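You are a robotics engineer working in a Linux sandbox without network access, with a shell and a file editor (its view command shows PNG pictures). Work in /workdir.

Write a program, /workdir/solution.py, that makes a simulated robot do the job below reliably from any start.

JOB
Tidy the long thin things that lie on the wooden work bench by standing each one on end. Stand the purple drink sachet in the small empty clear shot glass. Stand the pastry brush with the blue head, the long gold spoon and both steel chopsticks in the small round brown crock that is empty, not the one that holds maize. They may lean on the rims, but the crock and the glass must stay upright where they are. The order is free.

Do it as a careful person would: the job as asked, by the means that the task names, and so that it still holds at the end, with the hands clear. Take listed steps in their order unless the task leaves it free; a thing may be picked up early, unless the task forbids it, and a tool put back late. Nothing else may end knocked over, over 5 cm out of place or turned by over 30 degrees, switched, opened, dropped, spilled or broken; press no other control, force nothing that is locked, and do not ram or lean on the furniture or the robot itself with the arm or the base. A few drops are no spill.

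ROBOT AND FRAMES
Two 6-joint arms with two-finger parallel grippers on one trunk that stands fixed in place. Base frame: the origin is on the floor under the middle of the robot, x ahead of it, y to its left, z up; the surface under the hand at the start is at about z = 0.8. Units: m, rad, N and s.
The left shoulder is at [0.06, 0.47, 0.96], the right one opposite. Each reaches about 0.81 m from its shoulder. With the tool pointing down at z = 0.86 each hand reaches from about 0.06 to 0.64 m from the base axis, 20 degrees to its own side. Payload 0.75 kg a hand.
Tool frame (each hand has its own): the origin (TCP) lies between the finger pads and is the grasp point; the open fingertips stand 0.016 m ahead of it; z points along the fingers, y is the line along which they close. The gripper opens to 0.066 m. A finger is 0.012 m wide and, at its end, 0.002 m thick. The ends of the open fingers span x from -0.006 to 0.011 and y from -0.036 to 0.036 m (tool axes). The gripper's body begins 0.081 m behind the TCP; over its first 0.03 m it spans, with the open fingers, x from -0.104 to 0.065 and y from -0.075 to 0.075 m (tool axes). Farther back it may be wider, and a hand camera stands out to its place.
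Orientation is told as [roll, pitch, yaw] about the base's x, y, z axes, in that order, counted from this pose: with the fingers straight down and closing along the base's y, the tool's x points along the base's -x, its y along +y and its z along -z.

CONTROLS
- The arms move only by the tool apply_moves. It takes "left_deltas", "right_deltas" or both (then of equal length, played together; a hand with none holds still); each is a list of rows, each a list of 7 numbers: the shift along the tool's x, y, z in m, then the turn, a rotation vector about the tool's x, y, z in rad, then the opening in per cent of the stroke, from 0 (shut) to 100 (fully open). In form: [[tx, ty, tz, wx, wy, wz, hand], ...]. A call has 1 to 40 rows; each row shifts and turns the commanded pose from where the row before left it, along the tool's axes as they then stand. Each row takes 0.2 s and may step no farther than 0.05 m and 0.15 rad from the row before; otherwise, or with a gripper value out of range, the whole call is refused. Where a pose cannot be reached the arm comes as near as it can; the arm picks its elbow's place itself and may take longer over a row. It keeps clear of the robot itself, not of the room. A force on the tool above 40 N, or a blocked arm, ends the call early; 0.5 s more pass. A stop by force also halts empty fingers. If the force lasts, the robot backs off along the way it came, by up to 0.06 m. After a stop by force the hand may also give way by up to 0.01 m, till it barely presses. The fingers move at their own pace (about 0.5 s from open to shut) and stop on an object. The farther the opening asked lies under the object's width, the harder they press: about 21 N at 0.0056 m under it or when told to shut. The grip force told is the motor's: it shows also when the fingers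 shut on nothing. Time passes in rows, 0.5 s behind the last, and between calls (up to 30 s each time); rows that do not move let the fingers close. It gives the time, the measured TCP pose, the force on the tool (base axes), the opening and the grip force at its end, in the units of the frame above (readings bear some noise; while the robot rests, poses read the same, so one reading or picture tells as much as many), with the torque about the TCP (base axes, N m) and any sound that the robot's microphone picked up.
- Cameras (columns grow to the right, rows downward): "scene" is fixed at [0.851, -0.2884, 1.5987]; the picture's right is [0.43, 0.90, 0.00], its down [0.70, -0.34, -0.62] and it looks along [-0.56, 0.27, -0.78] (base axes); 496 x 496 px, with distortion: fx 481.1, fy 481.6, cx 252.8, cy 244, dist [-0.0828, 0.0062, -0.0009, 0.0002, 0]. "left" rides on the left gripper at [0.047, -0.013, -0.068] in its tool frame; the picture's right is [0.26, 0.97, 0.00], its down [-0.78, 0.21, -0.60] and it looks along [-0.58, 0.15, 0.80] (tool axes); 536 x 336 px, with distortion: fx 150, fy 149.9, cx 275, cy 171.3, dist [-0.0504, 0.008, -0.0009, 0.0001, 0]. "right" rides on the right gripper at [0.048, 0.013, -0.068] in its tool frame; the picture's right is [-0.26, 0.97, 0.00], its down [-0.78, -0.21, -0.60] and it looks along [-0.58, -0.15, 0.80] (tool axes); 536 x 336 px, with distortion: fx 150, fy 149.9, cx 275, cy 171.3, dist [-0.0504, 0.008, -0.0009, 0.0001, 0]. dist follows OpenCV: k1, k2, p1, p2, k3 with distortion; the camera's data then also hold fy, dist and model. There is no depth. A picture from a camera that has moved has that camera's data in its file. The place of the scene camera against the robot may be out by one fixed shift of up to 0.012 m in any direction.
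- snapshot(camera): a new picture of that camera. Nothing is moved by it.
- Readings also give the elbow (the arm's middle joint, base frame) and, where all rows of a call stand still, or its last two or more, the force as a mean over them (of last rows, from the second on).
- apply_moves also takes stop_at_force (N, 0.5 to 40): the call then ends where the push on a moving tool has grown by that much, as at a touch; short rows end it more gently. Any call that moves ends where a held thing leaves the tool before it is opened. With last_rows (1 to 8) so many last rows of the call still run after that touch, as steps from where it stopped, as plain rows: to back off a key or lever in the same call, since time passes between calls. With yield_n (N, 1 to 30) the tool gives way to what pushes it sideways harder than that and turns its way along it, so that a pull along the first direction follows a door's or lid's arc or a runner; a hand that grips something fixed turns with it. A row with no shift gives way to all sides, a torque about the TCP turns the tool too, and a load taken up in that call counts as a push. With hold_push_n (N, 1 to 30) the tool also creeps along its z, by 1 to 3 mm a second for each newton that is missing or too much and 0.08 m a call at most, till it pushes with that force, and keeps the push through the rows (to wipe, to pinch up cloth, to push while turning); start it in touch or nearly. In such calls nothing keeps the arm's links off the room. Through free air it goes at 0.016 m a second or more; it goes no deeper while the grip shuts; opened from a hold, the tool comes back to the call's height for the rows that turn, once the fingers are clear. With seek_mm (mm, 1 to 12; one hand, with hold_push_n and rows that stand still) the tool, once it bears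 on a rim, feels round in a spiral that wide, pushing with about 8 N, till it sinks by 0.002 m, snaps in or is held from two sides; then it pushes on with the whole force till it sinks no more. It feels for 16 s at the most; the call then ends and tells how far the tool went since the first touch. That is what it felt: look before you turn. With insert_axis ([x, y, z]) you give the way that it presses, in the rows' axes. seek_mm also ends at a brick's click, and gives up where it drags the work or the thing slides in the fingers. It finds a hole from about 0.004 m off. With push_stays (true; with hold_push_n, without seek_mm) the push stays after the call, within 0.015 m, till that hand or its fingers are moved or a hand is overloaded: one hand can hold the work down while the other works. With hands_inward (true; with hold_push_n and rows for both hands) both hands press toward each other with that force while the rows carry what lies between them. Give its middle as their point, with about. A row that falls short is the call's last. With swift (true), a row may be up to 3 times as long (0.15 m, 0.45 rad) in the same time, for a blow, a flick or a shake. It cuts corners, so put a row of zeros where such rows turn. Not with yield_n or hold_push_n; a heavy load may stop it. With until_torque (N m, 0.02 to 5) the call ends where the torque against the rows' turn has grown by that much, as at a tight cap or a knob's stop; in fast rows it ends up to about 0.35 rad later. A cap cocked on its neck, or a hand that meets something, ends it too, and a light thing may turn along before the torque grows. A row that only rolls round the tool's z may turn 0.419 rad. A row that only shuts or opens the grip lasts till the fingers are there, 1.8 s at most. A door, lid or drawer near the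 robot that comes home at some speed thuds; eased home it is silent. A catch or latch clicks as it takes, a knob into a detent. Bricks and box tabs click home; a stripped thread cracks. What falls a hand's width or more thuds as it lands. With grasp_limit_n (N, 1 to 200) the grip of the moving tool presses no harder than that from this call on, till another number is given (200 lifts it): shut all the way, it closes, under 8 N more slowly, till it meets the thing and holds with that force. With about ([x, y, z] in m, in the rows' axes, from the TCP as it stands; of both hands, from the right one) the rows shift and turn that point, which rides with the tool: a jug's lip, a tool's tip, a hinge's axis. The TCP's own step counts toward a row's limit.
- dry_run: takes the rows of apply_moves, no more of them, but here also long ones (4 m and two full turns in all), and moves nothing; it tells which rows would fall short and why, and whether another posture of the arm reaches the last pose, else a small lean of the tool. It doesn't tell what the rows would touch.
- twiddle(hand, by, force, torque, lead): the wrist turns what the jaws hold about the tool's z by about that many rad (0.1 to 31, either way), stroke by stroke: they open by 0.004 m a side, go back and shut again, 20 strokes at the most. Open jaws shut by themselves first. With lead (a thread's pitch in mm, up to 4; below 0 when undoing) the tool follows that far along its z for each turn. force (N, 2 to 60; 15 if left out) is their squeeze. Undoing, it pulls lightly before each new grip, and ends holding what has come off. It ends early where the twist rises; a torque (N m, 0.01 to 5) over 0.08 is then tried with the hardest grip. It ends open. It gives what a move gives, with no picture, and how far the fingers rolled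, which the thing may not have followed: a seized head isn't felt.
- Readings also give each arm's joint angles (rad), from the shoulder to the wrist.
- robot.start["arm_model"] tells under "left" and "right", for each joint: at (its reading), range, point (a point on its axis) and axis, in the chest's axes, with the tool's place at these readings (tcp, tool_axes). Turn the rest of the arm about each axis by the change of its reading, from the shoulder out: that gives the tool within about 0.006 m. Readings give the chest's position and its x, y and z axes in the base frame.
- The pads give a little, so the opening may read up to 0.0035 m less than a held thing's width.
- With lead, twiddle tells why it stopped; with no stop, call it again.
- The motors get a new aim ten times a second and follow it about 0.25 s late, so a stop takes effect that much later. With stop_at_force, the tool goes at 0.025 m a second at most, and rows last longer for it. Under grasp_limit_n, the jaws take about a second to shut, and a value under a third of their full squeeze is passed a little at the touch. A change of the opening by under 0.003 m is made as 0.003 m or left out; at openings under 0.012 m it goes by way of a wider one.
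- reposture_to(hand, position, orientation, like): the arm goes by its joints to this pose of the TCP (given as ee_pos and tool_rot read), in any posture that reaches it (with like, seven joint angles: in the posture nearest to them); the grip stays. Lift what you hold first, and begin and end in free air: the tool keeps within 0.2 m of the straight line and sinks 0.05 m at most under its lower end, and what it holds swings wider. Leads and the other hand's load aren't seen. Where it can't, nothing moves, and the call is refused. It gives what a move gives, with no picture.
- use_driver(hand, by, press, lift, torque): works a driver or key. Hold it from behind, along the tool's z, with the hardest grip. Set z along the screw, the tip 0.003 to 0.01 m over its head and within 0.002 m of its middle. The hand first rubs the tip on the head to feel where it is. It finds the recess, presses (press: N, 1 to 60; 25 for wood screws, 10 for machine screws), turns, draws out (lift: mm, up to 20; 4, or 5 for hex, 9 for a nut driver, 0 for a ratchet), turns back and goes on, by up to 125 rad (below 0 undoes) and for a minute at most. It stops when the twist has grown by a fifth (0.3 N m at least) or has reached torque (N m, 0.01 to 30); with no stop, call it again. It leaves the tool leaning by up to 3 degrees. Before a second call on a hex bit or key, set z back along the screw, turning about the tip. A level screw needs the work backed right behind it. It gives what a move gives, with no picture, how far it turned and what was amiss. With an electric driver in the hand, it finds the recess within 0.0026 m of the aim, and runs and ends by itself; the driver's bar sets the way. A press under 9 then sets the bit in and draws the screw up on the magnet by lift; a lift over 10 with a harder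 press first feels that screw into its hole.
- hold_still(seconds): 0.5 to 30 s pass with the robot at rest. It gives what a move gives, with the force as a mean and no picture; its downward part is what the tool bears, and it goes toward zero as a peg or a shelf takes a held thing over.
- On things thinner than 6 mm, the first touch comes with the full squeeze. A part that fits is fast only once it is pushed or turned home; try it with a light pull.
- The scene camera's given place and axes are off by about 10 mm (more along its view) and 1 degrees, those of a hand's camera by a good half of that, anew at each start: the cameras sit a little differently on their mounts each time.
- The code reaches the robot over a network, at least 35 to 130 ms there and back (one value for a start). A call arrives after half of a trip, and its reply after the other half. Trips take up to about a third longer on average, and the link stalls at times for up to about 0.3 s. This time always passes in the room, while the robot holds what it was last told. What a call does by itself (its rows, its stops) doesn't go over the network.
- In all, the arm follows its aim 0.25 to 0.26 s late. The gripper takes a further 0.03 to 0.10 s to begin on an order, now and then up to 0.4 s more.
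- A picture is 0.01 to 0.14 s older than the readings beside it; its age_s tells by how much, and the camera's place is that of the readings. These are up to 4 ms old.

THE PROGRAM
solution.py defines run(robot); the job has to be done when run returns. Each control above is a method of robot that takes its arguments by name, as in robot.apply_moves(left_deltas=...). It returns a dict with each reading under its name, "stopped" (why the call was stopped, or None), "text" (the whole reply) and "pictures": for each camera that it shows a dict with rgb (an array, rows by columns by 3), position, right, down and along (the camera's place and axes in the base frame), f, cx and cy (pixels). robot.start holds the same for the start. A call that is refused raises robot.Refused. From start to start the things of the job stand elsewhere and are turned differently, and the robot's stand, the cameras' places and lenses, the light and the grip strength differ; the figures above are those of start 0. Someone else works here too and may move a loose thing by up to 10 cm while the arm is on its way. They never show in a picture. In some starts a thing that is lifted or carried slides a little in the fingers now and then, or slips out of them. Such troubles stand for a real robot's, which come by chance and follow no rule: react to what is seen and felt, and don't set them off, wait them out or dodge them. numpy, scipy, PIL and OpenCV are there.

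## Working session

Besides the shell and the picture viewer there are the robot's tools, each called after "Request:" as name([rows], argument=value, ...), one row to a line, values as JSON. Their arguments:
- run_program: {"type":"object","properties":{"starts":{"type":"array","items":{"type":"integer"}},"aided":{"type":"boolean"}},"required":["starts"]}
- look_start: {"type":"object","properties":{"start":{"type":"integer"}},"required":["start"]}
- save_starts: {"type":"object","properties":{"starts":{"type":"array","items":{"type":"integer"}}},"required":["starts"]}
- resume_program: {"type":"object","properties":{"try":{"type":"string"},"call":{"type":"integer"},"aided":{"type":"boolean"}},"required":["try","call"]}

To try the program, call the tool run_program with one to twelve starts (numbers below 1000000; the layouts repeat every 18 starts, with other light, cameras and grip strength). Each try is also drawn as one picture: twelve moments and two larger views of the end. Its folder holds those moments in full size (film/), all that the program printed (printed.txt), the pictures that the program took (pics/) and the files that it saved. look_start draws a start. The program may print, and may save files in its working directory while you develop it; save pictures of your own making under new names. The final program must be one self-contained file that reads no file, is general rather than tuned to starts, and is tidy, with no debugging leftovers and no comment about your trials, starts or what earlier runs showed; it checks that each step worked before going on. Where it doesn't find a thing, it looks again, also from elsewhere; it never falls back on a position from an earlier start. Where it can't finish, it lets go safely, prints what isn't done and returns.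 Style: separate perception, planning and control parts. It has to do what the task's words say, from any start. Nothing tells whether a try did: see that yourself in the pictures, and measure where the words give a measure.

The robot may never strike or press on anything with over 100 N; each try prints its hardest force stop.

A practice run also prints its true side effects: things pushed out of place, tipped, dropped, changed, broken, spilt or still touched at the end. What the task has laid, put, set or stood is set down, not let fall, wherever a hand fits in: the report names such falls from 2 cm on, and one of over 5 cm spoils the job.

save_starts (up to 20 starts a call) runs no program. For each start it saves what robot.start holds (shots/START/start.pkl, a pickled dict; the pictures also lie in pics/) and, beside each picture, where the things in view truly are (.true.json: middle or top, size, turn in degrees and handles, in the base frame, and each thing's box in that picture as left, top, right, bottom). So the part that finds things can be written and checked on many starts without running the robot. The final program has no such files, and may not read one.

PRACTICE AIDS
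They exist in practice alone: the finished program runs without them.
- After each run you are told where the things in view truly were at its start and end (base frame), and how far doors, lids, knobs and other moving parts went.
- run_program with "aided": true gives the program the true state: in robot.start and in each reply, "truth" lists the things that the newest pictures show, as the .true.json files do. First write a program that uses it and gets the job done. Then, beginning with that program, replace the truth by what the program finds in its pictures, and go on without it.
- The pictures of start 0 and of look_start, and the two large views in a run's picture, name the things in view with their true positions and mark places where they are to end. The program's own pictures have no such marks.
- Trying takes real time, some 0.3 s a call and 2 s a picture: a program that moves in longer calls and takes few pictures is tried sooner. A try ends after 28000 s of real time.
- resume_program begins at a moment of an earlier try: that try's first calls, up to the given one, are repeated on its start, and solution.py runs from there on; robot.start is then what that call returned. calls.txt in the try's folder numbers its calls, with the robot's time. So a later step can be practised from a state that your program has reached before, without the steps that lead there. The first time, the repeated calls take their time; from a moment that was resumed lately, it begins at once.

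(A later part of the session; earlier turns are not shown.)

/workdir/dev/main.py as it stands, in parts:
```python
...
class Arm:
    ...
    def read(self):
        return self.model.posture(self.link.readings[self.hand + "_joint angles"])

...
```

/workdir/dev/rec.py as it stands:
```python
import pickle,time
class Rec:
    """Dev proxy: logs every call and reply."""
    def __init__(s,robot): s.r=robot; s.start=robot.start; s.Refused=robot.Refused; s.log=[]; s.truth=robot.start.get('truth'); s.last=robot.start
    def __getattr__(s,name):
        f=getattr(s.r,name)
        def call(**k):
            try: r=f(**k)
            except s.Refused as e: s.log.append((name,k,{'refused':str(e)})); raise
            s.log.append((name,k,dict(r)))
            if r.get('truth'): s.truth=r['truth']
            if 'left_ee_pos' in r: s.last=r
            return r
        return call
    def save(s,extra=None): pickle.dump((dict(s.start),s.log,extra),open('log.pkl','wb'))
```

```bash
cd /workdir; cat src/p5_plan.py
```

```text
# ----------------------------------------------------------------------------------------------------------------
# Planning
# ----------------------------------------------------------------------------------------------------------------

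def gripper_balls(opening):
    """Balls (x, y, z, radius; tool frame) that cover the gripper, the fingers' first."""
    balls = []
    for back, radius in ((0.002, 0.0015), (0.008, 0.003), (0.018, 0.005), (0.032, 0.008), (0.05, 0.012), (0.075, 0.017)):
        edges = (TIP_X[0] - FINGER_FLARE * back + radius, TIP_X[1] + FINGER_FLARE * back - radius)
        balls += [(x, side * (opening / 2 + radius), TIP_Z - back, radius) for x in edges for side in (-1, 1)]
    balls += [(x, y, -0.096, 0.019) for x in (-0.016, 0.016) for y in (-0.06, -0.03, 0.0, 0.03, 0.06)]
    balls += [(0.053, y, -0.08, 0.018) for y in (-0.012, 0.012)]
    balls += [(-0.05, 0.0, -0.115, 0.024), (-0.083, 0.0, -0.107, 0.033), (0.0, 0.0, -0.125, 0.04), (0.0, 0.0, -0.165, 0.04)]
    return np.array(balls)


FINGER_BALLS = 24
ARM_BALLS = 11


def distance_to_balls(points, balls):
    middles, radii = balls
    flat = points.reshape(-1, 3)
    parts = np.array_split(flat, 1 + len(flat) // 5000)
    return np.concatenate([(spatial.distance.cdist(part, middles) - radii).min(1) for part in parts]).reshape(points.shape[:-1])


def shortfall(have, wanted, least):
    """Zero where there is as much as wanted, one at the least that will do, infinite under that."""
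    return np.where(have >= least, (np.maximum(wanted - have, 0.0) / (wanted - least)) ** 2, np.inf)


def grip_axes(side, tilt):
    """A gripped rod's axes in the tool frame: its foot is on this side (x), and the fingers lean toward it."""
    along = np.array([-side * np.cos(tilt), 0.0, -np.sin(tilt)])
    face = np.array([side * np.sin(tilt), 0.0, -np.cos(tilt)])
    return np.stack([along, np.cross(face, along), face], -1)


def tool_for(held, foot, axes):
    """The tool poses that bring a held rod (tool frame) to these feet and axes."""
    tool = axes @ held.axes.T
    return foot - apply(tool, held.foot), tool


@dataclass
class Grasp:
    hand: str
    rod: Rod
    held: Rod
    station: float
    opening: float
    posture: np.ndarray
    cost: float


@dataclass
class Placement:
    rod: Rod
    cost: float


@dataclass
class View:
    posture: np.ndarray
    place: np.ndarray


class Planner:
    """Chooses grasps, places and routes that keep the arms and what they hold clear of everything known."""

    HOVER = 0.045
    RELEASE_GAP = 0.012

    def __init__(self, models, world):
        self.models, self.world = models, world
        self.random = np.random.default_rng(0)

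    def balls(self, hand, q, opening):
        """Middles and radii of balls that cover gripper and arm in these postures."""
        model, gripper = self.models[hand], gripper_balls(opening)
        elbow, wrist, tcp, _, tool = model.frames(q)
        links = [wrist + (elbow - wrist) * k for k in np.linspace(0, 1, 7)]
        links += [elbow + (model.shoulder - elbow) * k for k in np.linspace(0.2, 0.8, ARM_BALLS - 7)]
        middles = np.concatenate([tcp[..., None, :] + gripper[:, :3] @ np.swapaxes(tool, -1, -2), np.stack(links, -2)], -2)
        return middles, np.r_[gripper[:, 3], [0.036] * 4, [0.045] * (ARM_BALLS - 4)]

    def distance(self, points):
        """How far points are from the clutter, the vessels and what stands in them."""
        things = [self.world.clutter, *self.world.vessels.values(), *self.world.standing]
        return np.min([thing.distance(points) for thing in things], 0)

    def strain(self, hand, q):
        """A cost for postures near a joint's end, or with the elbow or the wrist all but straight or folded."""
        low, high = self.models[hand].limits.T
        elbow = shortfall(q[..., 2], 0.95, 0.3) + shortfall(-q[..., 2], -2.25, -2.5)
        wrist = shortfall(q[..., 4], 0.6, 0.22) + shortfall(-q[..., 4], -1.7, -1.95)
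        return shortfall(np.minimum(q - low, high - q).min(-1), 0.2, 0.07) + elbow + wrist

    def grasps(self, rod):
        """The ways to pick a lying rod up."""
        ends = [rod, rod.reversed()] if rod.kind.reversible else [rod]
        options = itertools.product(HANDS, ends, (-1, 1), np.radians([-15, 0, 10, 20, 30, 40]), rod.kind.grips)
        return filter(None, (self.grasp(*option) for option in options))

    def grasp(self, hand, rod, side, tilt, station):
        kind, axes = rod.kind, grip_axes(side, tilt)
        corner = np.mean(TIP_X) if tilt == 0 else TIP_X[int(side * tilt < 0)]
        between = np.array([corner, 0.0, TIP_Z]) + axes[:, 2] * kind.thickness / 2
        held = Rod(kind, between - axes[:, 0] * station, axes)
        tcp, tool = tool_for(held, rod.foot, rod.axes)
        q = self.models[hand].solve(tcp + np.outer([0.0, 0.5 * self.HOVER, 1.3 * self.HOVER], UP), tool)
        cost = self.strain(hand, q).max() + 0.3 * tilt ** 2 + 30 * (station - kind.grips[0]) ** 2
        if not np.isfinite(cost):
            return None
        others = [other for other in self.world.lying if np.linalg.norm(other.middle - rod.middle) > 1e-6]
        choices = []
        for gap in (0.012, 0.008, 0.005):
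            opening = 2 * (kind.half_width(station) + gap)
            middles, radii = self.balls(hand, q, opening)
            free = np.min([self.distance(middles)] + [other.distance(middles) for other in others], 0) - radii
            body = np.minimum(free, middles[..., 2] - radii - BENCH_Z)[:, FINGER_BALLS:]
            choices.append((shortfall(free[:, :FINGER_BALLS].min(), 0.01, 0.0005) + 2 * shortfall(body.min(), 0.03, 0.006)
                            + 0.5 * shortfall(gap, 0.012, 0.004), opening))
        crowding, opening = min(choices)
        return Grasp(hand, rod, held, station, opening, q[0], cost + crowding) if np.isfinite(crowding) else None

    def stands(self, kind, vessel):
        """Feet and axes of a rod that stands in the vessel and all but leans on its rim, and a cost for each."""
        grid = np.meshgrid(np.radians(np.arange(0, 360, 15)), np.radians([0, 20, -20, 40, -40, 180, 160, 200]),
                           kind.lean * np.array([1.0, 1.25, 1.5]))
        bearing, twist, lean = (values.ravel() for values in grid)
        rise, inner = np.array(vessel.kind.heights[-2:]) - vessel.kind.floor, np.array(vessel.kind.inner[-2:])
        rise, inner = rise[rise > 0], inner[rise > 0]
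        half = kind.half_width(rise)
        rim = np.sqrt(inner ** 2 - np.outer(np.cos(twist), half) ** 2) - np.outer(np.abs(np.sin(twist)), half)
        offset = (rim - kind.thickness / 2 - 0.0015 - np.outer(np.tan(lean), rise)).min(1)
        face = -heading(bearing + twist)
        upright = np.stack([np.broadcast_to(UP, face.shape), np.cross(face, UP), face], -1)
        axes = turn(np.cross(UP, heading(bearing)) * lean[:, None]) @ upright
        corner = kind.half_width(0.0) * np.abs(axes[:, 2, 1]) + kind.thickness / 2 * np.abs(axes[:, 2, 2])
        feet = np.r_[vessel.centre, BENCH_Z + vessel.kind.floor + 0.002] + heading(bearing) * offset[:, None] + np.outer(corner, UP)
        cost = 20 * kind.half_width(0.02) * np.sin(twist) ** 2 + 0.15 * (1 - np.cos(twist)) + 1.5 * (lean / kind.lean - 1)
        return feet, axes, cost + 0.15 * (1 - np.cos(bearing)) * (vessel.kind == CROCK)

    @staticmethod
    def drop(home):
        """How far a rod's foot goes down from over the rim to the floor."""
        return home.height - home.floor + 0.02

    @staticmethod
    def retreat(tool):
        """The hand's shift off a rod that it has let go: back and up, so that one that leans into the fingers comes free."""
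        return 0.065 * UP - 0.045 * tool[..., 2]

    def room_costs(self, kind, vessel, feet, axes):
        """A cost for how near a rod comes to the wall and to the other rods as it is lowered to these places."""
        cloud = feet[:, None] + kind.cloud() @ np.swapaxes(axes, -1, -2)
        points = cloud[:, None] + np.multiply.outer(np.linspace(0, self.drop(vessel.kind), 9), UP)[:, None]
        wall = vessel.room(points[:, :, kind.cloud()[:, 0] < 0.5 * vessel.kind.height]).min((1, 2)) - kind.thickness / 2
        cost = 2 * shortfall(wall, 0.008, -0.002)
        for other in self.world.standing:
            cost = cost + 3 * shortfall(other.distance(points).min((1, 2)) - kind.thickness / 2, 0.008, -0.02)
        return cost

    def options(self, kind, like=None):
        """The stands that have room, with their costs. Those near a given rod's are preferred."""
        vessel = self.world.vessels[kind.home]
        feet, axes, cost = self.stands(kind, vessel)
        cost = cost + self.room_costs(kind, vessel, feet, axes)
        if like:
            cost = cost + 2 * np.linalg.norm(axes - like.axes, axis=(1, 2))
        return feet[np.isfinite(cost)], axes[np.isfinite(cost)], cost[np.isfinite(cost)]

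    def stops(self, hand, held, feet, axes):
        """Postures on the way down into the vessel and on the way back from the rod, for these stands."""
        tcp, tool = tool_for(held, feet, axes)
        places = [tcp + share * self.drop(held.kind.home) * UP for share in (1.0, 0.65, 0.3, 0.0)]
        places += [tcp + share * self.retreat(tool) for share in (0.5, 1.0)]
        return self.models[hand].solve(np.stack(places, -2), tool[..., None, :, :])

    def placement(self, hand, held, start, options, other=None):
        """The best way to stand a held rod in its vessel, or None. `other` holds the balls of the other arm."""
        feet, axes, cost = options
        q = self.stops(hand, held, feet, axes)
        cost = cost + self.strain(hand, q).max(1) + shortfall(-np.ptp(q[..., 3], axis=1), -0.4, -1.2)
        cost = cost + 0.04 * np.abs(np.nan_to_num(q[:, 0]) - start).sum(1)
        best = np.argsort(cost)[:60]
        best = best[np.isfinite(cost[best])]
        if not len(best):
            return None
        middles, radii = self.balls(hand, q[best], 2 * held.kind.half_width(0.1) + self.RELEASE_GAP)
        free = np.minimum(self.distance(middles), middles[..., 2] - BENCH_Z)
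        free = ((np.minimum(free, distance_to_balls(middles, other)) if other else free) - radii).min(1)
        total = cost[best] + 2 * shortfall(free[:, :FINGER_BALLS].min(1), 0.022, 0.004)
        total = total + 2 * shortfall(free[:, FINGER_BALLS:].min(1), 0.035, 0.008)
        k = best[total.argmin()]
        return Placement(Rod(held.kind, feet[k], axes[k]), total.min()) if np.isfinite(total.min()) else None

    def pick_and_place(self, rods):
        """Of all grasps on these rods of one kind: the one that is best together with its placement, or None."""
        options, best, best_cost = self.options(rods[0].kind), None, np.inf
        for grasp in sorted([grasp for rod in rods for grasp in self.grasps(rod)], key=lambda grasp: grasp.cost):
            if grasp.cost + options[2].min(initial=np.inf) >= best_cost:
                break
            placement = self.placement(grasp.hand, grasp.held, grasp.posture, options)
            if placement and grasp.cost + placement.cost < best_cost:
                best, best_cost = (grasp, placement), grasp.cost + placement.cost
        return best

    def clearance(self, hand, q, opening, other, held=None):
        """How far the arm and its load are from everything, in these postures. `other` is the other arm's balls."""
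        middles, radii = self.balls(hand, q, opening)
        if held:
            tcp, tool = self.models[hand].pose(q)
            stations = np.linspace(0.0, held.kind.length, 10)
            load = tcp[..., None, :] + held.at(stations) @ np.swapaxes(tool, -1, -2)
            middles = np.concatenate([middles, load], -2)
            radii = np.r_[radii, np.maximum(held.kind.half_width(stations + 0.01), 0.006)]
        free = np.minimum(self.distance(middles), middles[..., 2] - BENCH_Z - 0.005) - radii
        return np.minimum(free, distance_to_balls(middles, other) - radii - 0.01).min(-1)

    def route(self, hand, start, goal, opening, other, held=None):
        """A smooth free path of postures, or None. A load is carried low and over the bench."""
        model = self.models[hand]
        low, high = model.limits.T + [[0.08], [-0.08]]
        low[2], high[2], low[4], high[4] = 0.85, 2.45, 0.25, 1.9
        ends = self.clearance(hand, np.array([start, goal]), opening, other, held)

        def judge(handles, count):
            t = np.linspace(0, 1, count)[:, None]
            paths = ((1 - t) ** 3 * start + t ** 3 * goal
                     + 3 * t * (1 - t) * ((1 - t) * handles[:, None, 0] + t * handles[:, None, 1]))
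            tcp, tool = model.pose(paths)
            steps = np.linalg.norm(np.diff(tcp, axis=1), axis=-1) + 0.05 * np.abs(np.diff(paths, axis=1)).sum(-1)
            gone = np.pad(np.cumsum(steps, 1), ((0, 0), (1, 0)))
            allowed = np.minimum(ends[0] - 0.003 + 0.2 * gone, ends[1] - 0.003 + 0.2 * (gone[:, -1:] - gone))
            free = self.clearance(hand, paths, opening, other, held)
            cost = gone[:, -1] + 60 * np.maximum(np.minimum(allowed, 0.04) - free, 0.0).max(1)
            if held:
                middle = tcp + apply(tool, held.middle)
                margin = np.minimum(middle[..., 0] - np.polyval(self.world.edge, middle[..., 1]),
                                    self.world.clutter.distance(middle * [1, 1, 0] + (BENCH_Z + 0.01) * UP))
                cost = cost + (4 * (middle[..., 2] - BENCH_Z) + 15 * np.maximum(0.07 - margin, 0.0)).mean(1)
            return cost, paths, (np.minimum(allowed, 0.015) - free).max(1)

        straight = np.array([(2 * start + goal) / 3, (start + 2 * goal) / 3])
        paths = judge(straight[None], 80)[1]
        if not held and self.clearance(hand, paths[0], opening, other).min() >= min(0.04, ends.min() - 0.002):
            return paths[0]
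        raised = [np.clip(handles - lift * np.array([0, 1, -0.4, 0, 0, 0]), low, high)
                  for handles in (straight, np.array([start, goal])) for lift in (0.0, 0.25, 0.5, 0.9)]
        for scale, slack in ((1.0, 0.0), (1.5, 0.0), (2.0, 0.0), (1.0, 0.003), (3.0, 0.005), (1.5, 0.007)):
            best, spread = np.array(raised), scale * np.array([0.25, 0.25, 0.3, 0.4, 0.3, 0.4])
            for _ in range(6):
                handles = best[self.random.integers(len(best), size=80)] + spread * self.random.normal(size=(80, 2, 6))
                handles = np.concatenate([best, np.clip(handles, low, high)])
                best, spread = handles[np.argsort(judge(handles, 28)[0])[:6]], spread * 0.7
            cost, paths, lack = judge(best, 120)
            if lack.min() <= slack:
                return paths[np.where(lack <= slack, cost, np.inf).argmin()]
        return None


class Viewfinder:
    """Picks postures from which one hand's camera sees given points well."""

    def __init__(self, planner, hand, mount, picture):
        self.planner, self.hand, self.picture = planner, hand, picture
        self.open = cv2.erode(picture.free.astype(np.float32), np.ones((15, 15)), borderValue=0)
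        model, count = planner.models[hand], 200000
        tcp = planner.random.uniform([0.24, -0.2, 0.87], [0.62, 0.62, 1.14], (count, 3)) * [1, SIDE[hand], 1]
        tool = Rotation.from_quat(planner.random.normal(size=(count, 4))).as_matrix()
        q = model.solve(tcp, tool)
        good = (planner.strain(hand, q) < 0.5) & (q[:, 2] > 0.85) & (tool[:, 2, 2] < 0.2)
        self.postures, self.places, self.axes = q[good], (tcp + tool @ mount[0])[good], (tool @ mount[1])[good]

    def choose(self, points, facing, reach, start, other, taken):
        """A view of the points from about `reach` away, about along `facing` or against it and unlike those from the places taken.

        `other` holds the balls of the other arm. None if there is no free one.
        """
        rays = points - self.places[:, None]
        shown = (sample(self.open, self.picture.pixels(rays @ self.axes)) > 0.5).mean(1)
        sight = unit(rays.mean(1))
        distance = np.linalg.norm(rays, axis=-1).mean(1) / reach
        score = shown ** 6 * (0.35 + np.abs(sight @ facing)) * np.minimum(distance ** 2, 1 / distance)
        score *= np.clip(1 - 1.5 * sight[:, 2], 0.3, 1.5) / (1 + 0.07 * np.abs(self.postures - start).sum(1))
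        for place in taken:
            score *= np.minimum(np.linalg.norm(sight - unit(points.mean(0) - place), axis=1) / 0.45, 1.0)
        best, best_score = None, 0.0
        for batch in np.split(np.argsort(-score)[:6000], 30):
            if score[batch[0]] <= best_score:
                break
            scores = score[batch] * self.unhindered(batch, points, other)
            if scores.max() > best_score:
                k, best_score = batch[scores.argmax()], scores.max()
                best = View(self.postures[k], self.places[k])
        return best

    def unhindered(self, which, points, other):
        """Zero for postures that are not free, and else less than one by how much of the view is hidden."""
        free = self.planner.clearance(self.hand, self.postures[which], STROKE, other) > 0.03
        lines = points[:, None] + (self.places[which, None] - points)[:, :, None] * np.geomspace(0.08, 0.85, 14)[:, None]
        hidden = (np.minimum(self.planner.distance(lines), distance_to_balls(lines, other)) <= 0.003).any(-1)
        return free * (1.001 - hidden.mean(1)) ** 4
```

```bash
cd /workdir; cat src/p6_ctl.py
```

```text
# ----------------------------------------------------------------------------------------------------------------
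# Control
# ----------------------------------------------------------------------------------------------------------------

class Setback(Exception):
    """A step did not work."""


class Stop(Setback):
    """The robot ended a move early."""


class Link:
    """Makes the calls that move the arms. It keeps the last readings, and the hands whose commanded poses are known."""

    def __init__(self, robot):
        self.robot, self.readings, self.in_step = robot, robot.start, set()

    def move(self, control, **arguments):
        try:
            self.readings = control(**arguments)
        except self.robot.Refused as refusal:
            raise Setback(f"a move was refused ({refusal})") from refusal
        reason = self.readings["stopped"] or ("out of reach" in self.readings["text"] and "out of reach")
        if reason:
            self.in_step.clear()
            raise Stop(f"a move was stopped ({reason})")


class Arm:
    """Moves one arm through true postures. It leads each joint by what friction and weight hold it back."""

    FRICTION = np.array([0.003, 0.016, 0.008, 0.003, 0.0035, 0.0033])
    SAG = np.array([0.0, 0.04, 0.025, 0.035, 0.025, 0.0])
    LEARNING = np.array([0.12, 0.25, 0.2, 0.08, 0.1, 0.05])

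    def __init__(self, link, hand, model, calibration):
        self.link, self.robot, self.hand, self.model, self.calibration = link, link.robot, hand, model, calibration
        self.friction, self.bias, self.way = self.FRICTION.copy(), np.zeros(6), np.zeros(6)
        self.opening, self.held = STROKE, None
        self.command = self.read()

    def read(self):
        return self.model.posture(self.link.readings[self.hand + "_joint angles"])

    @property
    def posture(self):
        return self.read() + self.calibration.offsets(self.hand)

    @property
    def pose(self):
        return self.model.pose(self.posture)

    @property
    def gap(self):
        return self.link.readings[self.hand + "_opening"]

    def lead(self, q, way):
        points, axes = self.model.joint_axes(q)
        levers = (np.cross(self.model.pose(q)[0][..., None, :] - points, UP) * axes).sum(-1)
        return self.SAG * levers + self.bias + self.friction * way

    def regain_step(self):
        """Sets the commanded pose anew, for rows count from it and a stop leaves it unknown."""
        self.way = np.zeros(6)
        self.command = self.read() + self.lead(self.read(), self.way)
        tcp, tool = self.model.pose(self.command)
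        with suppress(Setback):
            self.link.move(self.robot.reposture_to, hand=self.hand, position=tcp.tolist(),
                           orientation=Rotation.from_matrix(tool @ TOOL_DOWN).as_euler("xyz").tolist(),
                           like=self.model.readings(self.command).tolist())
            self.link.in_step.add(self.hand)

    def send(self, commands, **options):
        """Plays commanded postures, one to a row."""
        for first in range(0, len(commands), 40):
            part = np.vstack([self.command, commands[first:first + 40]])
            tcp, tool = self.model.pose(part)
            back = np.swapaxes(tool[:-1], -1, -2)
            rows = np.c_[apply(back, np.diff(tcp, axis=0)), turn_vector(back @ tool[1:]),
                         np.full(len(back), 100 * min(self.opening / STROKE, 1.0))]
            self.link.move(self.robot.apply_moves, **{self.hand + "_deltas": rows.tolist()}, **options)
            self.command = part[-1]

    def paced(self, path, speed):
        """The time in rows at which each posture of a path is due, at this speed in m/s."""
        tcp, tool = self.model.pose(path)
        turns = np.linalg.norm(turn_vector(np.swapaxes(tool[:-1], -1, -2) @ tool[1:]), axis=-1)
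        steps = np.maximum(np.linalg.norm(np.diff(tcp, axis=0), axis=-1),
                           np.maximum(0.3 * turns, 0.25 * np.abs(np.diff(path, axis=0)).max(-1)))
        return np.r_[0.0, np.cumsum(steps / (0.2 * speed) + 1e-9)]

    def follow(self, path, speed, free=True, **options):
        """Goes through a path of postures with a soft start and end. In free air it learns from what it misses by."""
        if self.hand not in self.link.in_step:
            self.regain_step()
        due = self.paced(path, speed)
        ramp = np.minimum(np.arange(1, np.ceil(due[-1]) + 2), 2)
        pace = np.cumsum(np.minimum(ramp, ramp[::-1]))
        aims = np.stack([np.interp(pace / pace[-1] * due[-1], due, angles) for angles in path.T], -1)
        commands = [self.command]
        for last, aim in zip(np.vstack([path[:1], aims]), aims):
            self.way = np.clip(self.way + (aim - last) / 0.0008, -1.0, 1.0)
            command = aim - self.calibration.offsets(self.hand) + self.lead(aim, self.way)
            count = int(self.paced(np.array([commands[-1], command]), 0.21)[-1]) + 1
            commands += list(np.linspace(commands[-1], command, count + 1)[1:])
        self.send(np.array(commands[1:]), **options)
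        if free:
            miss = self.LEARNING * np.clip(path[-1] - self.posture, -0.01, 0.01) * (np.abs(self.way) == 1)
            self.bias = np.clip(self.bias + miss, -0.025, 0.025)
            self.friction = np.clip(self.friction + miss * self.way, 0.0, 2 * self.FRICTION)

    def glide(self, tcp, tool, speed, start=None, **options):
        """Goes to a pose along a straight line, from where it is or from where it was last aimed."""
        here, axes = (self.pose[0] if start is None else start), self.pose[1] if start is None else tool
        shares = np.linspace(0, 1, 16)[:, None]
        path = self.model.solve(here + shares * (tcp - here), axes @ turn(shares * turn_vector(axes.T @ tool)))
        path[:, [3, 5]] = np.unwrap(np.vstack([self.posture, path])[:, [3, 5]], axis=0)[1:]
        if not np.isfinite(path).all():
            raise Setback(f"the {self.hand} arm can't reach along its way")
        self.follow(path, speed, **options)

    def settle(self, tcp, tool, speed, tolerance, point=np.zeros(3)):
        """Brings the hand to a pose, till a point that rides with it is within the tolerance of its place."""
        for tries in range(5):
            here, axes = self.pose
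            miss = np.linalg.norm((here + axes @ point - tcp - tool @ point) * [1.0, 1.0, 0.5])
            if miss < tolerance * (1 + 0.15 * tries) or tries == 4:
                return miss
            self.glide(tcp, tool, speed)

    def ease(self):
        """Takes the push off whatever the hand rests on, unless that lifts the hand."""
        pressing, way, height = self.command, self.way, self.pose[0][2]
        self.way = -0.25 * way
        self.send(np.array([self.read() + self.lead(self.read(), self.way)]))
        if self.pose[0][2] > height + 0.001:
            self.way = way
            self.send(np.array([pressing]))

    def grip(self, opening, **options):
        self.opening = opening
        self.send(np.array([self.command] * 3), **options)

    def look(self):
        data = self.robot.snapshot(camera=self.hand)["pictures"][self.hand]
        return self.calibration.correct(Picture(data, self.hand, self.read()))


class Rig:
    """Both arms, with their calibration and the planner that keeps them clear."""

    SURVEY = ((0.40, -0.35, 1.03, 30, 30, -140), (0.40, 0.02, 1.01, 40, 40, -100), (0.48, 0.015, 1.01, -10, 50, 180),
              (0.38, -0.25, 1.01, 20, 30, 140), (0.44, -0.34, 1.00, 0, 30, 80), (0.49, -0.50, 1.00, 10, 10, -40),
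              (0.45, -0.26, 1.01, 10, 20, -20), (0.425, 0.045, 1.03, 40, 30, -30), (0.44, -0.40, 1.01, -10, 30, -160),
              (0.475, -0.175, 1.02, 30, -10, -120))
    REST = (0.30, -0.50, 1.10, 0, 0, 0)

    def __init__(self, robot):
        start = robot.start
        chest = np.array(start["chest position"]), np.array(start["chest axes"])
        models = {hand: ArmModel(start["arm_model"][hand], *chest) for hand in HANDS}
        mounts = {}
        for hand in HANDS:
            camera = Picture(start["pictures"][hand], hand, None)
            tool = Rotation.from_euler("xyz", start[hand + "_tool_rot"]).as_matrix() @ TOOL_DOWN
            mounts[hand] = (camera.place - start[hand + "_ee_pos"]) @ tool, tool.T @ camera.axes
        self.calibration, link = Calibration(models, mounts), Link(robot)
        self.arms = {hand: Arm(link, hand, models[hand], self.calibration) for hand in HANDS}
        self.world = World(Clutter(np.full((len(Clutter.X), len(Clutter.Y)), 0.93)))
        self.planner = Planner(models, self.world)

    def other(self, arm):
        return self.arms[HANDS[1 - HANDS.index(arm.hand)]]

    def balls(self, arm):
        return self.planner.balls(arm.hand, arm.posture, STROKE)

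    def mirrored(self, arm, pose):
        """The posture for a pose (place, and angles in degrees) that is given for the right hand."""
        x, y, z, roll, pitch, yaw = pose
        flip = -SIDE[arm.hand]
        tool = Rotation.from_euler("xyz", [flip * roll, pitch, flip * yaw], degrees=True).as_matrix() @ TOOL_DOWN
        return arm.model.solve(np.array([x, flip * y, z]), tool)

    def travel(self, arm, goal):
        """Goes to a posture by a free way. Friction alone can read as a push, so after a stop it tries more slowly."""
        for speed in (0.1 if arm.held else 0.19, 0.06):
            path = self.planner.route(arm.hand, arm.posture, goal, max(arm.opening, arm.gap), self.balls(self.other(arm)), arm.held)
            if path is None:
                raise Setback(f"no free way for the {arm.hand} arm")
            try:
                return arm.follow(path, speed)
            except Stop as stop:
                if "force" not in str(stop) or speed == 0.06:
                    raise

    def rest(self, arm):
        goal = self.mirrored(arm, self.REST)
        if np.abs(goal - arm.posture).max() > 0.1:
            self.travel(arm, goal)

    def survey(self):
        """Pictures of the whole bench from both hands."""
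        pictures = []
        for arm in self.arms.values():
            self.rest(self.other(arm))
            arm.opening = STROKE
            for pose in self.SURVEY:
                with suppress(Setback):
                    self.travel(arm, self.mirrored(arm, pose))
                pictures.append(arm.look())
        self.rest(arm)
        return pictures

    def calibrate(self, pictures):
        agreeing = self.calibration.fit(pictures)
        self.viewfinders = {hand: Viewfinder(self.planner, hand, self.calibration.mount(hand),
                                             next(p for p in pictures if p.hand == hand)) for hand in HANDS}
        return agreeing

    def post(self, arm, points, facing, reach, busy, taken):
        """Takes the arm to where its camera sees these points, clear of the busy balls and away from places taken."""
        taken = list(taken)
        for _ in range(3):
            goal = self.viewfinders[arm.hand].choose(points, facing, reach, arm.posture, busy, taken)
            if goal is None:
                break
            taken.append(goal.place)
            arm.opening = STROKE
            with suppress(Setback):
                return self.travel(arm, goal.posture)
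        raise Setback(f"no good place for the {arm.hand} camera")

    def inspect(self, points, count, taken):
        """Pictures of these points from above, from new places, without what stands in the vessels."""
        arm, pictures = self.arms["right" if points[:, 1].mean() < 0 else "left"], []
        self.rest(self.other(arm))
        for _ in range(count):
            self.post(arm, points, UP, 0.29, self.balls(self.other(arm)), [p.place for p in [*taken, *pictures]])
            pictures.append(arm.look())
            for rod in self.world.standing:
                pictures[-1].blank(rod.at(rod.kind.marks), 0.018)
        return pictures
```

```bash
cd /workdir; cat src/p7_job.py
```

```text
class Handling:
    """One try at standing one rod in its vessel. One hand works, and the other one's camera watches."""

    UNMOVED, SEEN = 0.3, 0.25

    def __init__(self, rig, grasp, stand):
        self.rig, self.planner, self.kind = rig, rig.planner, stand.kind
        self.grasp, self.stand = grasp, stand
        self.arm = rig.arms[self.grasp.hand]
        self.watcher = rig.other(self.arm)
        self.vessel = rig.world.vessels[self.kind.home]
        self.drop = self.planner.drop(self.kind.home) * UP
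        self.background = None

    def approach(self, taken):
        """Takes the hand over the rod, and the watcher to a place that is not one of those taken."""
        arm, stand = self.arm, self.stand
        self.rig.rest(self.watcher)
        tcp, tool = tool_for(self.grasp.held, self.grasp.rod.foot, self.grasp.rod.axes)
        arm.opening = STROKE
        self.rig.travel(arm, arm.model.solve(tcp + self.planner.HOVER * UP, tool))
        postures = np.vstack([arm.posture, self.planner.stops(arm.hand, self.grasp.held, stand.foot, stand.axes)])
        middles, radii = self.planner.balls(arm.hand, postures, 0.04)
        line = stand.at(np.linspace(0.0, self.kind.length, 10)) + self.drop
        busy = np.vstack([*middles, line]), np.r_[np.tile(radii, len(postures)), np.zeros(len(line))]
        self.rig.post(self.watcher, np.vstack([self.vessel.top, line[:6:2]]), stand.axes[:, 1], 0.19, busy, taken)

    def aim(self):
        """Makes sure that the rod still lies under the hand, and corrects the grasp by what the hand's camera shows."""
        rod, evidence, shown = fit_lying(self.grasp.rod, [self.arm.look()], 0.0)
        if mean_evidence(evidence, shown) < self.UNMOVED:
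            raise Setback("it no longer lies where it was seen")
        self.grasp = replace(self.grasp, rod=rod)

    def touch_down(self, held):
        """Lowers the hand over the rod's place on the bench till it no longer follows its command."""
        arm = self.arm
        tcp, tool = tool_for(held, self.grasp.rod.foot, self.grasp.rod.axes)
        last = tcp + 0.012 * UP
        arm.settle(last, tool, 0.06, 0.002)
        for height in (0.001, -0.002, -0.004, -0.006):
            arm.glide(tcp + height * UP, tool, 0.03, start=last, free=False)
            last = tcp + height * UP
            if height < 0 and arm.pose[0][2] - last[2] > 0.0018:
                break
        arm.ease()

    def rise(self):
        tcp, tool = self.arm.pose
        self.arm.glide(tcp + self.planner.HOVER * UP, tool, 0.05)

    def gripping(self):
        """Whether the fingers stand about as far apart as the rod is wide."""
        width = 2 * self.kind.half_width(self.grasp.station)
        return max(0.002, width - 0.007) < self.arm.gap < width + 0.004

    def still_holds(self):
        """Whether the rod is still there when the fingers have had the time to close."""
        with suppress(Setback):
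            self.arm.grip(0.0)
        return self.gripping()

    def pick(self):
        arm = self.arm
        arm.opening = self.grasp.opening
        try:
            self.touch_down(self.grasp.held)
            arm.grip(0.0, grasp_limit_n=self.kind.squeeze)
            if arm.gap > 2 * self.kind.half_width(self.grasp.station) + 0.002:
                arm.grip(0.0)
            if not self.gripping():
                raise Setback(f"the fingers closed to {arm.gap:.4f} m, which is not its width")
        except Setback:
            arm.grip(self.grasp.opening)
            self.rise()
            raise
        arm.held = self.grasp.held
        self.background = self.watcher.look()

    def watch(self):
        """How the watcher sees the rod sit in the fingers, or None if it doesn't see it, and the watcher's picture."""
        picture = self.watcher.look()
        held, evidence = fit_held(self.grasp.held, self.arm.pose, self.vessel, (self.background, picture))
        return held if evidence >= self.SEEN else None, picture

    def carry(self):
        """Brings the rod over its vessel, and corrects for how it has moved in the fingers, till it hangs right."""
        arm = self.arm
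        for tolerance in (0.003, 0.004, 0.006, 0.008):
            tcp, tool = tool_for(arm.held, self.stand.foot, self.stand.axes)
            goal = arm.model.solve(tcp + self.drop, tool)
            if np.abs(goal - arm.posture).max() > 0.25:
                self.rig.travel(arm, goal)
            arm.settle(tcp + self.drop, tool, 0.05, 0.002, arm.held.foot)
            if not self.gripping():
                raise Setback("it slipped out of the fingers")
            held, picture = self.watch()
            if held is None:
                raise Setback("the other hand's camera doesn't see it over its vessel")
            if np.linalg.norm(held.foot - arm.held.foot) < tolerance:
                if has_moved(self.vessel, picture):
                    raise Setback(f"the {self.vessel.kind.name} is no longer in its place")
                return
            arm.held = held
            placement = self.planner.placement(arm.hand, held, arm.posture, self.planner.options(self.kind, self.stand),
                                               self.rig.balls(self.watcher))
            if placement is None:
                raise Setback("it can't be stood as it now sits in the fingers")
            self.stand = placement.rod
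        raise Setback("it keeps moving in the fingers")

    def lower(self):
        """Lowers the rod to the vessel's floor. If it doesn't go in, it is raised again."""
        arm = self.arm
        tcp, tool = tool_for(arm.held, self.stand.foot, self.stand.axes)
        try:
            arm.settle(tcp + 0.6 * self.drop, tool, 0.05, 0.002, arm.held.foot)
            arm.settle(tcp + 0.012 * UP, tool, 0.05, 0.002, arm.held.foot)
            arm.glide(tcp, tool, 0.03, start=tcp + 0.012 * UP, free=False)
            arm.ease()
            held, _ = self.watch()
            if held and self.vessel.room(held.placed(*arm.pose).at_height(self.vessel.top[2] - 1e-6)) < -0.004:
                arm.held = held
                raise Setback("it missed the vessel's mouth")
        except Setback:
            if self.still_holds():
                arm.glide(tcp + self.drop, tool, 0.05)
            raise

    def let_go(self):
        """Opens the fingers and draws them off, if there is room."""
        arm = self.arm
        arm.held = None
        arm.grip(2 * self.kind.half_width(self.grasp.station) + self.planner.RELEASE_GAP)
        tcp, tool = arm.pose
        goal = tcp + self.planner.retreat(tool)
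        postures = arm.model.solve(np.array([tcp, goal]), tool)
        if np.isfinite(postures).all():
            here, there = self.planner.clearance(arm.hand, postures, arm.opening, self.rig.balls(self.watcher))
            if there > min(here - 0.005, 0.0):
                arm.glide(goal, tool, 0.05)

    def put_back(self):
        """Lays the rod down where it was taken from. If it doesn't get there, it tries again from higher up."""
        arm = self.arm
        tcp, tool = tool_for(self.grasp.held, self.grasp.rod.foot, self.grasp.rod.axes)
        for _ in range(3):
            with suppress(Setback):
                self.rig.rest(self.watcher)
            with suppress(Setback):
                self.rig.travel(arm, arm.model.solve(tcp + self.planner.HOVER * UP, tool))
                self.touch_down(self.grasp.held)
                arm.held = None
                arm.grip(self.grasp.opening)
                return self.rise()
            if arm.held is None or not self.still_holds():
                break
            with suppress(Setback):
                self.rise()
        else:
            self.sink()
        self.let_go()

    def sink(self):
        """Lowers the hand till the rod, or the hand, meets whatever lies below."""
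        tcp, tool = self.arm.pose
        middles, radii = self.rig.balls(self.arm)
        lowest = min(self.arm.held.placed(tcp, tool).cloud()[:, 2].min(), (middles[:, 2] - radii).min())
        with suppress(Setback):
            self.arm.glide(tcp - (lowest - BENCH_Z - 0.01) * UP, tool, 0.025, free=False, stop_at_force=12.0)

    def standing(self):
        """The rod as the watcher sees it stand in the vessel, or None."""
        rod, evidence = fit_standing(self.stand, self.vessel, (self.background, self.watcher.look()))
        return rod if evidence >= self.SEEN else None


class Job:
    """Finds the things and has them stood in their vessels one by one. After a setback it looks again and retries."""

    FOUND, HINT = 0.33, 0.2

    def __init__(self, robot):
        self.rig = Rig(robot)
        self.world = self.rig.world
        self.todo, self.unconfirmed = list(JOB), []
        self.leads, self.posts = {}, {kind: [] for kind in JOB}
        self.mosaic, self.ever_found = None, []

    def take_stock(self):
        """Looks over the whole bench, calibrates, and finds the vessels, the rods and the clutter."""
        world, pictures = self.world, self.rig.survey()
        self.rig.calibrate(pictures)
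        self.mosaic = Mosaic(pictures)
        world.edge = self.mosaic.edge
        self.map_clutter()
        for kind in (CROCK, GLASS):
            self.find_vessel(kind, pictures, (world.edge[1] + 0.02, -0.6), (0.68, 0.6))
        for kind in JOB:
            rod, evidence = self.mosaic.find_lying(kind, world.things)
            if evidence >= self.FOUND:
                world.lying.append(rod)
            elif rod:
                self.leads[kind] = rod.middle
        self.map_clutter()

    def map_clutter(self):
        self.ever_found += [thing for thing in self.world.things if thing not in self.ever_found]
        self.world.clutter = self.mosaic.clutter(self.ever_found)

    def around(self, place, taken=()):
        """Pictures of the bench around a place."""
        x = np.clip(place[0], np.polyval(self.world.edge, place[1]) + 0.08, 0.56)
        middle = np.array([x, np.clip(place[1], -0.52, 0.52), BENCH_Z])
        return self.rig.inspect(middle + 0.11 * heading(np.arange(6) * np.pi / 3), 3, taken)

    def find_vessel(self, kind, pictures, low, high):
        """Finds an empty vessel between these corners. Till one candidate clearly leads, it looks at the best ones again."""
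        for again in (0, 1, 0, None):
            found = [(vessel, score) for vessel, score in vessel_candidates(kind, pictures, low, high)
                     if (is_clear(vessel, pictures) if kind.clear else not holds_maize(vessel, pictures))]
            scores = [score for _, score in found] + [0.0, 0.0]
            if scores[0] > (0.14 if again is None else max(0.19, 1.5 * scores[1])):
                self.world.vessels[kind] = found[0][0]
                return
            if again is not None and again < len(found):
                pictures = pictures + self.around(found[again][0].top, pictures)
        self.world.vessels.pop(kind, None)

    def recheck_vessel(self, kind):
        """Finds a vessel anew, in case that it was moved with all that stands in it."""
        old = self.world.vessels[kind]
        self.find_vessel(kind, self.around(old.top), old.centre - 0.13, old.centre + 0.13)
        shift = self.world.vessels.get(kind, old).top - old.top
        for rod in self.world.standing:
            rod.foot = rod.foot + shift * (rod.kind.home == kind)

    def search(self, kind, places):
        """Looks for a lying rod that isn't known yet, around one place after another. Follows up what it half sees."""
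        places, pictures, hints = list(places), [], 2
        while places:
            pictures += self.around(places.pop(0), pictures)
            rod, evidence = Mosaic(pictures, self.world.edge).find_lying(kind, self.world.things)
            if evidence >= self.FOUND:
                self.world.lying.append(rod)
                self.map_clutter()
                return True
            if evidence >= self.HINT and hints:
                places.insert(0, rod.middle)
                hints -= 1
        return False

    def lying(self, kind):
        """The lying rods of this kind. If none is known, the whole bench is searched, first where one was last seen."""
        if not any(rod.kind == kind for rod in self.world.lying):
            lead = self.leads.get(kind, self.world.vessels[kind.home].top)
            strip = [np.array([np.polyval(self.world.edge, y) + 0.13, y, BENCH_Z]) for y in np.linspace(-0.48, 0.48, 6)]
            self.search(kind, [lead] + sorted(strip, key=lambda place: np.linalg.norm(place - lead)))
        return [rod for rod in self.world.lying if rod.kind == kind]

    def take_up(self, rods):
        """Grips the best placed of these rods. From then on it no longer counts as lying where it was found."""
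        plan = self.rig.planner.pick_and_place(rods)
        rod = min(rods, key=lambda rod: np.linalg.norm(rod.middle - plan[0].rod.middle)) if plan else rods[0]
        self.world.lying.remove(rod)
        self.leads[rod.kind] = rod.middle
        if plan is None:
            raise Setback("no way was found to take it and stand it")
        handling = Handling(self.rig, plan[0], plan[1].rod)
        handling.approach(self.posts[rod.kind])
        handling.aim()
        handling.pick()
        return handling

    def stand_up(self, handling):
        """Stands the gripped rod in its vessel. If that fails, the rod is laid back, or sought where it slipped."""
        kind, arm = handling.kind, handling.arm
        try:
            handling.rise()
            handling.carry()
            handling.lower()
        except Setback:
            if handling.still_holds():
                self.posts[kind].append(handling.background.place)
                handling.put_back()
                self.recheck_vessel(kind.home)
                raise
            lost = arm.held.placed(*arm.pose)
            self.leads[kind] = lost.middle
            handling.let_go()
            over_vessel = handling.vessel.polar(lost.foot)[0] < kind.home.outer[-1] and lost.axes[2, 0] > 0.7
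            standing = handling.standing() if over_vessel else None
            if standing is None:
                raise
        else:
            handling.let_go()
            standing = handling.standing()
        self.world.standing.append(standing or handling.stand)
        if standing is None:
            if self.search(kind, [handling.vessel.top]):
                self.world.standing.pop()
                self.recheck_vessel(kind.home)
                raise Setback("it fell out of its vessel")
            self.unconfirmed.append(kind)

    def check_bench(self):
        """Looks around the vessels for rods that have fallen out, and puts these on the list again."""
        for vessel in list(self.world.vessels.values()):
            mosaic = Mosaic(self.around(vessel.top), self.world.edge)
            for kind in dict.fromkeys(kind for kind in JOB if kind.home == vessel.kind and kind not in self.todo):
                rod, evidence = mosaic.find_lying(kind, self.world.things)
                if evidence >= self.FOUND - 0.05 and self.search(kind, [rod.middle]):
                    self.todo.append(kind)

    def work(self):
        """Goes through the list in up to three rounds, each with a few tries for a thing and a look at the result."""
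        for _ in range(3):
            setbacks = Counter()
            while due := [kind for kind in self.todo if kind.home in self.world.vessels and setbacks[kind] < 4]:
                kind = due[0]
                try:
                    rods = self.lying(kind)
                    if not rods:
                        setbacks[kind] += 4
                        raise Setback("it was not found on the bench")
                    self.stand_up(self.take_up(rods))
                    self.todo.remove(kind)
                except Setback as setback:
                    print(f"Setback with the {kind.name}: {setback}.")
                    setbacks[kind] += 1
            self.check_bench()
            if not self.todo:
                break

    def finish(self):
        """Takes the hands clear and tells what isn't done."""
        for arm in self.rig.arms.values():
            try:
                self.rig.rest(arm)
            except Setback as setback:
                print(f"The {arm.hand} arm is not at rest: {setback}.")
        for kind in self.todo:
            print(f"Not done: a {kind.name} doesn't stand in the {kind.home.name}.")
        for kind in self.unconfirmed:
            print(f"Not confirmed: a {kind.name} was let go in the {kind.home.name}, but wasn't seen there afterwards.")
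        if not self.todo and not self.unconfirmed:
            print("Done: each thing was seen to stand in its vessel.")


def run(robot):
    job = Job(robot)
    try:
        job.take_stock()
        job.work()
    except Setback as setback:
        print(f"Can't go on: {setback}.")
    job.finish()
```

```bash
cd /workdir; cat dev/sub.py; cat dev/spy.py; python -m pyflakes dev/main.py 2>&1 | head; awk '{ if (length($0) > 120) c++ } END {print c " lines >120"}' dev/main.py; awk '{ if (length($0) > m) m=length($0) } END {print m}' dev/main.py; grep -h -i "calib\|agree" runs/012*/printed.txt | head -20
```

```text
def sub(f,a,b,n=1):
    f='/workdir/'+f; s=open(f).read(); assert s.count(a)==n,(f,a,s.count(a)); open(f,'w').write(s.replace(a,b))
"""Dev wrapper: runs main.run with logging of calls and of the perception's results."""
import main,pickle,time,traceback
from main import *
from rec import Rec
def run(robot):
    rb=Rec(robot); EV=[]; X=dict(ev=EV); t0=time.process_time()
    def spy(owner,name,show):
        f=getattr(owner,name)
        def g(*a,**k):
            r=f(*a,**k)
            txt=show(r,*a,**k)
            if txt: print(txt,end='',flush=True)
            return r
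        setattr(owner,name,g)
    def ev(name,*a): EV.append((name,len(rb.log),rb.truth)+a)
    def held(r,held,pose,vessel,pics):
        ev('held',r,held,pose,vessel,pics); return ' H%.2f,%.0f'%(r[1],1000*np.linalg.norm(r[0].foot-held.foot))
    def standing(r,rod,vessel,pics):
        ev('standing',r,rod,vessel,pics); return ' S%.2f,%.0fdeg'%(r[1],np.degrees(np.arccos(r[0].axes[2,0])))
    def found(r,m,kind,known):
        ev('found',r,m.pictures,kind,list(known)); return ' %s%.2f'%(kind.name.split()[-1][:2],r[1])
    def lying(r,rod,pics,leeway):
        if leeway==0: ev('aim',r,rod,pics); return ' A%.2f'%mean_evidence(*r[1:])
    def cands(r,kind,pics,lo,hi):
        if len(pics)>1: ev('vessel',r,pics); return ' %s%.2f/%.2f'%(kind.name[-5:-3],r[0][1],r[1][1] if len(r)>1 else 0)
    def init(r,h,rig,g,st):
        ev('plan',g,st); X['cal']=rig.calibration; X['clutter']=rig.world.clutter.heights
        return '\n[%d] %s %s%+d t%.0f s%.0f l%.0f'%(len(rb.log),g.rod.kind.name.split()[-1][:5],g.hand[0],-np.sign(g.held.axes[0,0]),np.degrees(np.arcsin(-g.held.axes[2,0])),1000*g.station,np.degrees(np.arccos(st.axes[2,0])))
    spy(main,'fit_held',held); spy(main,'fit_standing',standing); spy(Mosaic,'find_lying',found); spy(main,'fit_lying',lying); spy(main,'vessel_candidates',cands); spy(Handling,'__init__',init)
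    spy(Handling,'pick',lambda r,h:' g%.1f'%(1000*h.arm.gap)); spy(Rig,'calibrate',lambda r,rig,p:(X.update(pics=p),'cal %d'%r)[1])
    try: main.run(rb)
    except Exception: traceback.print_exc()
    finally: print('cpu %.0f'%(time.process_time()-t0)); rb.save(X)
python3.13: No module named pyflakes
26 lines >120
132
```

```bash
cd /workdir; head -c 300 runs/012*/printed.txt | grep -o "cal [0-9]*"; head -c 300 runs/011*/printed.txt | grep -o "cal [0-9]*" | tr '\n' ' '; awk 'length($0) > 120 {print FILENAME": "FNR": "$0}' src/p*.py
cat > /tmp/unused.py <<'E'
import ast,re,sys
s=open('/workdir/dev/main.py').read(); t=ast.parse(s)
names=set()
for n in ast.walk(t):
    if isinstance(n,(ast.FunctionDef,ast.ClassDef)): names.add(n.name)
    if isinstance(n,ast.Name) and isinstance(n.ctx,ast.Store): names.add(n.id)
    if isinstance(n,ast.Attribute) and isinstance(n.ctx,ast.Store): names.add(n.attr)
    if isinstance(n,ast.alias): names.add(n.asname or n.name)
    if isinstance(n,ast.arg): names.add(n.arg)
for k in sorted(names):
    if len(re.findall(r'\b'+k+r'\b',s))<2: print('once',k)
for f in ast.walk(t):
    if isinstance(f,ast.FunctionDef):
        st={n.id for n in ast.walk(f) if isinstance(n,ast.Name) and isinstance(n.ctx,ast.Store)}|{a.arg for a in f.args.args}
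        ld={n.id for n in ast.walk(f) if isinstance(n,ast.Name) and isinstance(n.ctx,ast.Load)}
        u=st-ld-{'_','self'}
        if u: print(f.name,u)
E
python /tmp/unused.py
```

```text
cal 3422
cal 2818
cal 1799
cal 4132
cal 4480
cal 5444
cal 5115
cal 4365
cal 5687
cal 5344
cal 3429 cal 2596 cal 3148 cal 6993 cal 4094 cal 3672 cal 5701 cal 6760 src/p1_kin.py: 110:         axes = [np.broadcast_to(UP, wrist.shape), forearm[..., 1], forearm[..., 1], forearm[..., 0], pitch, tool[..., 2]]
src/p2_cam.py: 198:             told = [np.array([getattr(pictures[k], name) for k in own]) for name in ("posture", "told_place", "told_axes")]
src/p3_world.py: 37:     Each of its parts has the station where it ends and a tint: weights that make its tones, less the bench's, one or more.
src/p3_world.py: 79:               parts=((0.125, (0, 0, 4)),), grips=(0.09, 0.1, 0.11), squeeze=10.0, home=GLASS, lean=0.26, reversible=True)
src/p3_world.py: 80: BRUSH = Kind("pastry brush", stations=(0.0, 0.058, 0.059, 0.095, 0.206), half_widths=(0.018, 0.018, 0.0125, 0.009, 0.0085),
src/p4_see.py: 78:     best, scores = search(lambda trials: vessel_scores(vessel.kind, trials, pictures), vessel.centre, (0.003, 0.003), 5, 30)
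src/p4_see.py: 86:     found = [fit_vessel(Vessel(kind, centres[i, j]), pictures) for i, j in peaks(scores, int(max(kind.outer) / 0.002), 8)]
src/p4_see.py: 92:     tones = [sample(p.tones, p.project(points), np.nan) for p in pictures if np.linalg.norm(p.place - points.mean(0)) < 0.43]
src/p4_see.py: 107:     tones = tones_at(np.concatenate([ring - share * vessel.kind.height * UP for share in (0.1, 0.4, 0.65, 0.9)]), pictures)
src/p4_see.py: 160:     near = sorted(pictures, key=lambda p: -(p.shows(rod.at(kind.marks)).mean() / np.linalg.norm(p.place - rod.middle) ** 3))[:6]
src/p4_see.py: 182:     It lies in the plane of this rod that has this normal, turned about the centre and shifted sideways within the ranges.
src/p4_see.py: 297:         return [(Rod.lying(kind, np.r_[self.POINTS[i, j, :2], best[1, i, j]]), best[2, i, j]) for i, j in peaks(best[0], 21, count)]
src/p4_see.py: 305:                 found.append((rod, around * min(mean_evidence(evidence[part], shown[part]) for part, _ in kind.split(kind.marks))))
src/p4_see.py: 311:         shade = ndimage.gaussian_filter(self.tones * counted, (15, 15, 0)) / ndimage.gaussian_filter(counted, (15, 15, 0))
src/p5_plan.py: 10:     for back, radius in ((0.002, 0.0015), (0.008, 0.003), (0.018, 0.005), (0.032, 0.008), (0.05, 0.012), (0.075, 0.017)):
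src/p5_plan.py: 15:     balls += [(-0.05, 0.0, -0.115, 0.024), (-0.083, 0.0, -0.107, 0.033), (0.0, 0.0, -0.125, 0.04), (0.0, 0.0, -0.165, 0.04)]
src/p5_plan.py: 27:     return np.concatenate([(spatial.distance.cdist(part, middles) - radii).min(1) for part in parts]).reshape(points.shape[:-1])
src/p5_plan.py: 87:         middles = np.concatenate([tcp[..., None, :] + gripper[:, :3] @ np.swapaxes(tool, -1, -2), np.stack(links, -2)], -2)
src/p5_plan.py: 125:             choices.append((shortfall(free[:, :FINGER_BALLS].min(), 0.01, 0.0005) + 2 * shortfall(body.min(), 0.03, 0.006)
src/p5_plan.py: 144:         feet = np.r_[vessel.centre, BENCH_Z + vessel.kind.floor + 0.002] + heading(bearing) * offset[:, None] + np.outer(corner, UP)
src/p5_plan.py: 145:         cost = 20 * kind.half_width(0.02) * np.sin(twist) ** 2 + 0.15 * (1 - np.cos(twist)) + 1.5 * (lean / kind.lean - 1)
src/p5_plan.py: 155:         """The hand's shift off a rod that it has let go: back and up, so that one that leans into the fingers comes free."""
src/p5_plan.py: 281:         """A view of the points from about `reach` away, about along `facing` or against it and unlike those from the places taken.
src/p5_plan.py: 306:         lines = points[:, None] + (self.places[which, None] - points)[:, :, None] * np.geomspace(0.08, 0.85, 14)[:, None]
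src/p6_ctl.py: 191:             path = self.planner.route(arm.hand, arm.posture, goal, max(arm.opening, arm.gap), self.balls(self.other(arm)), arm.held)
src/p7_job.py: 220:         """Finds an empty vessel between these corners. Till one candidate clearly leads, it looks at the best ones again."""
once on_level
once optimize
once wrap
```

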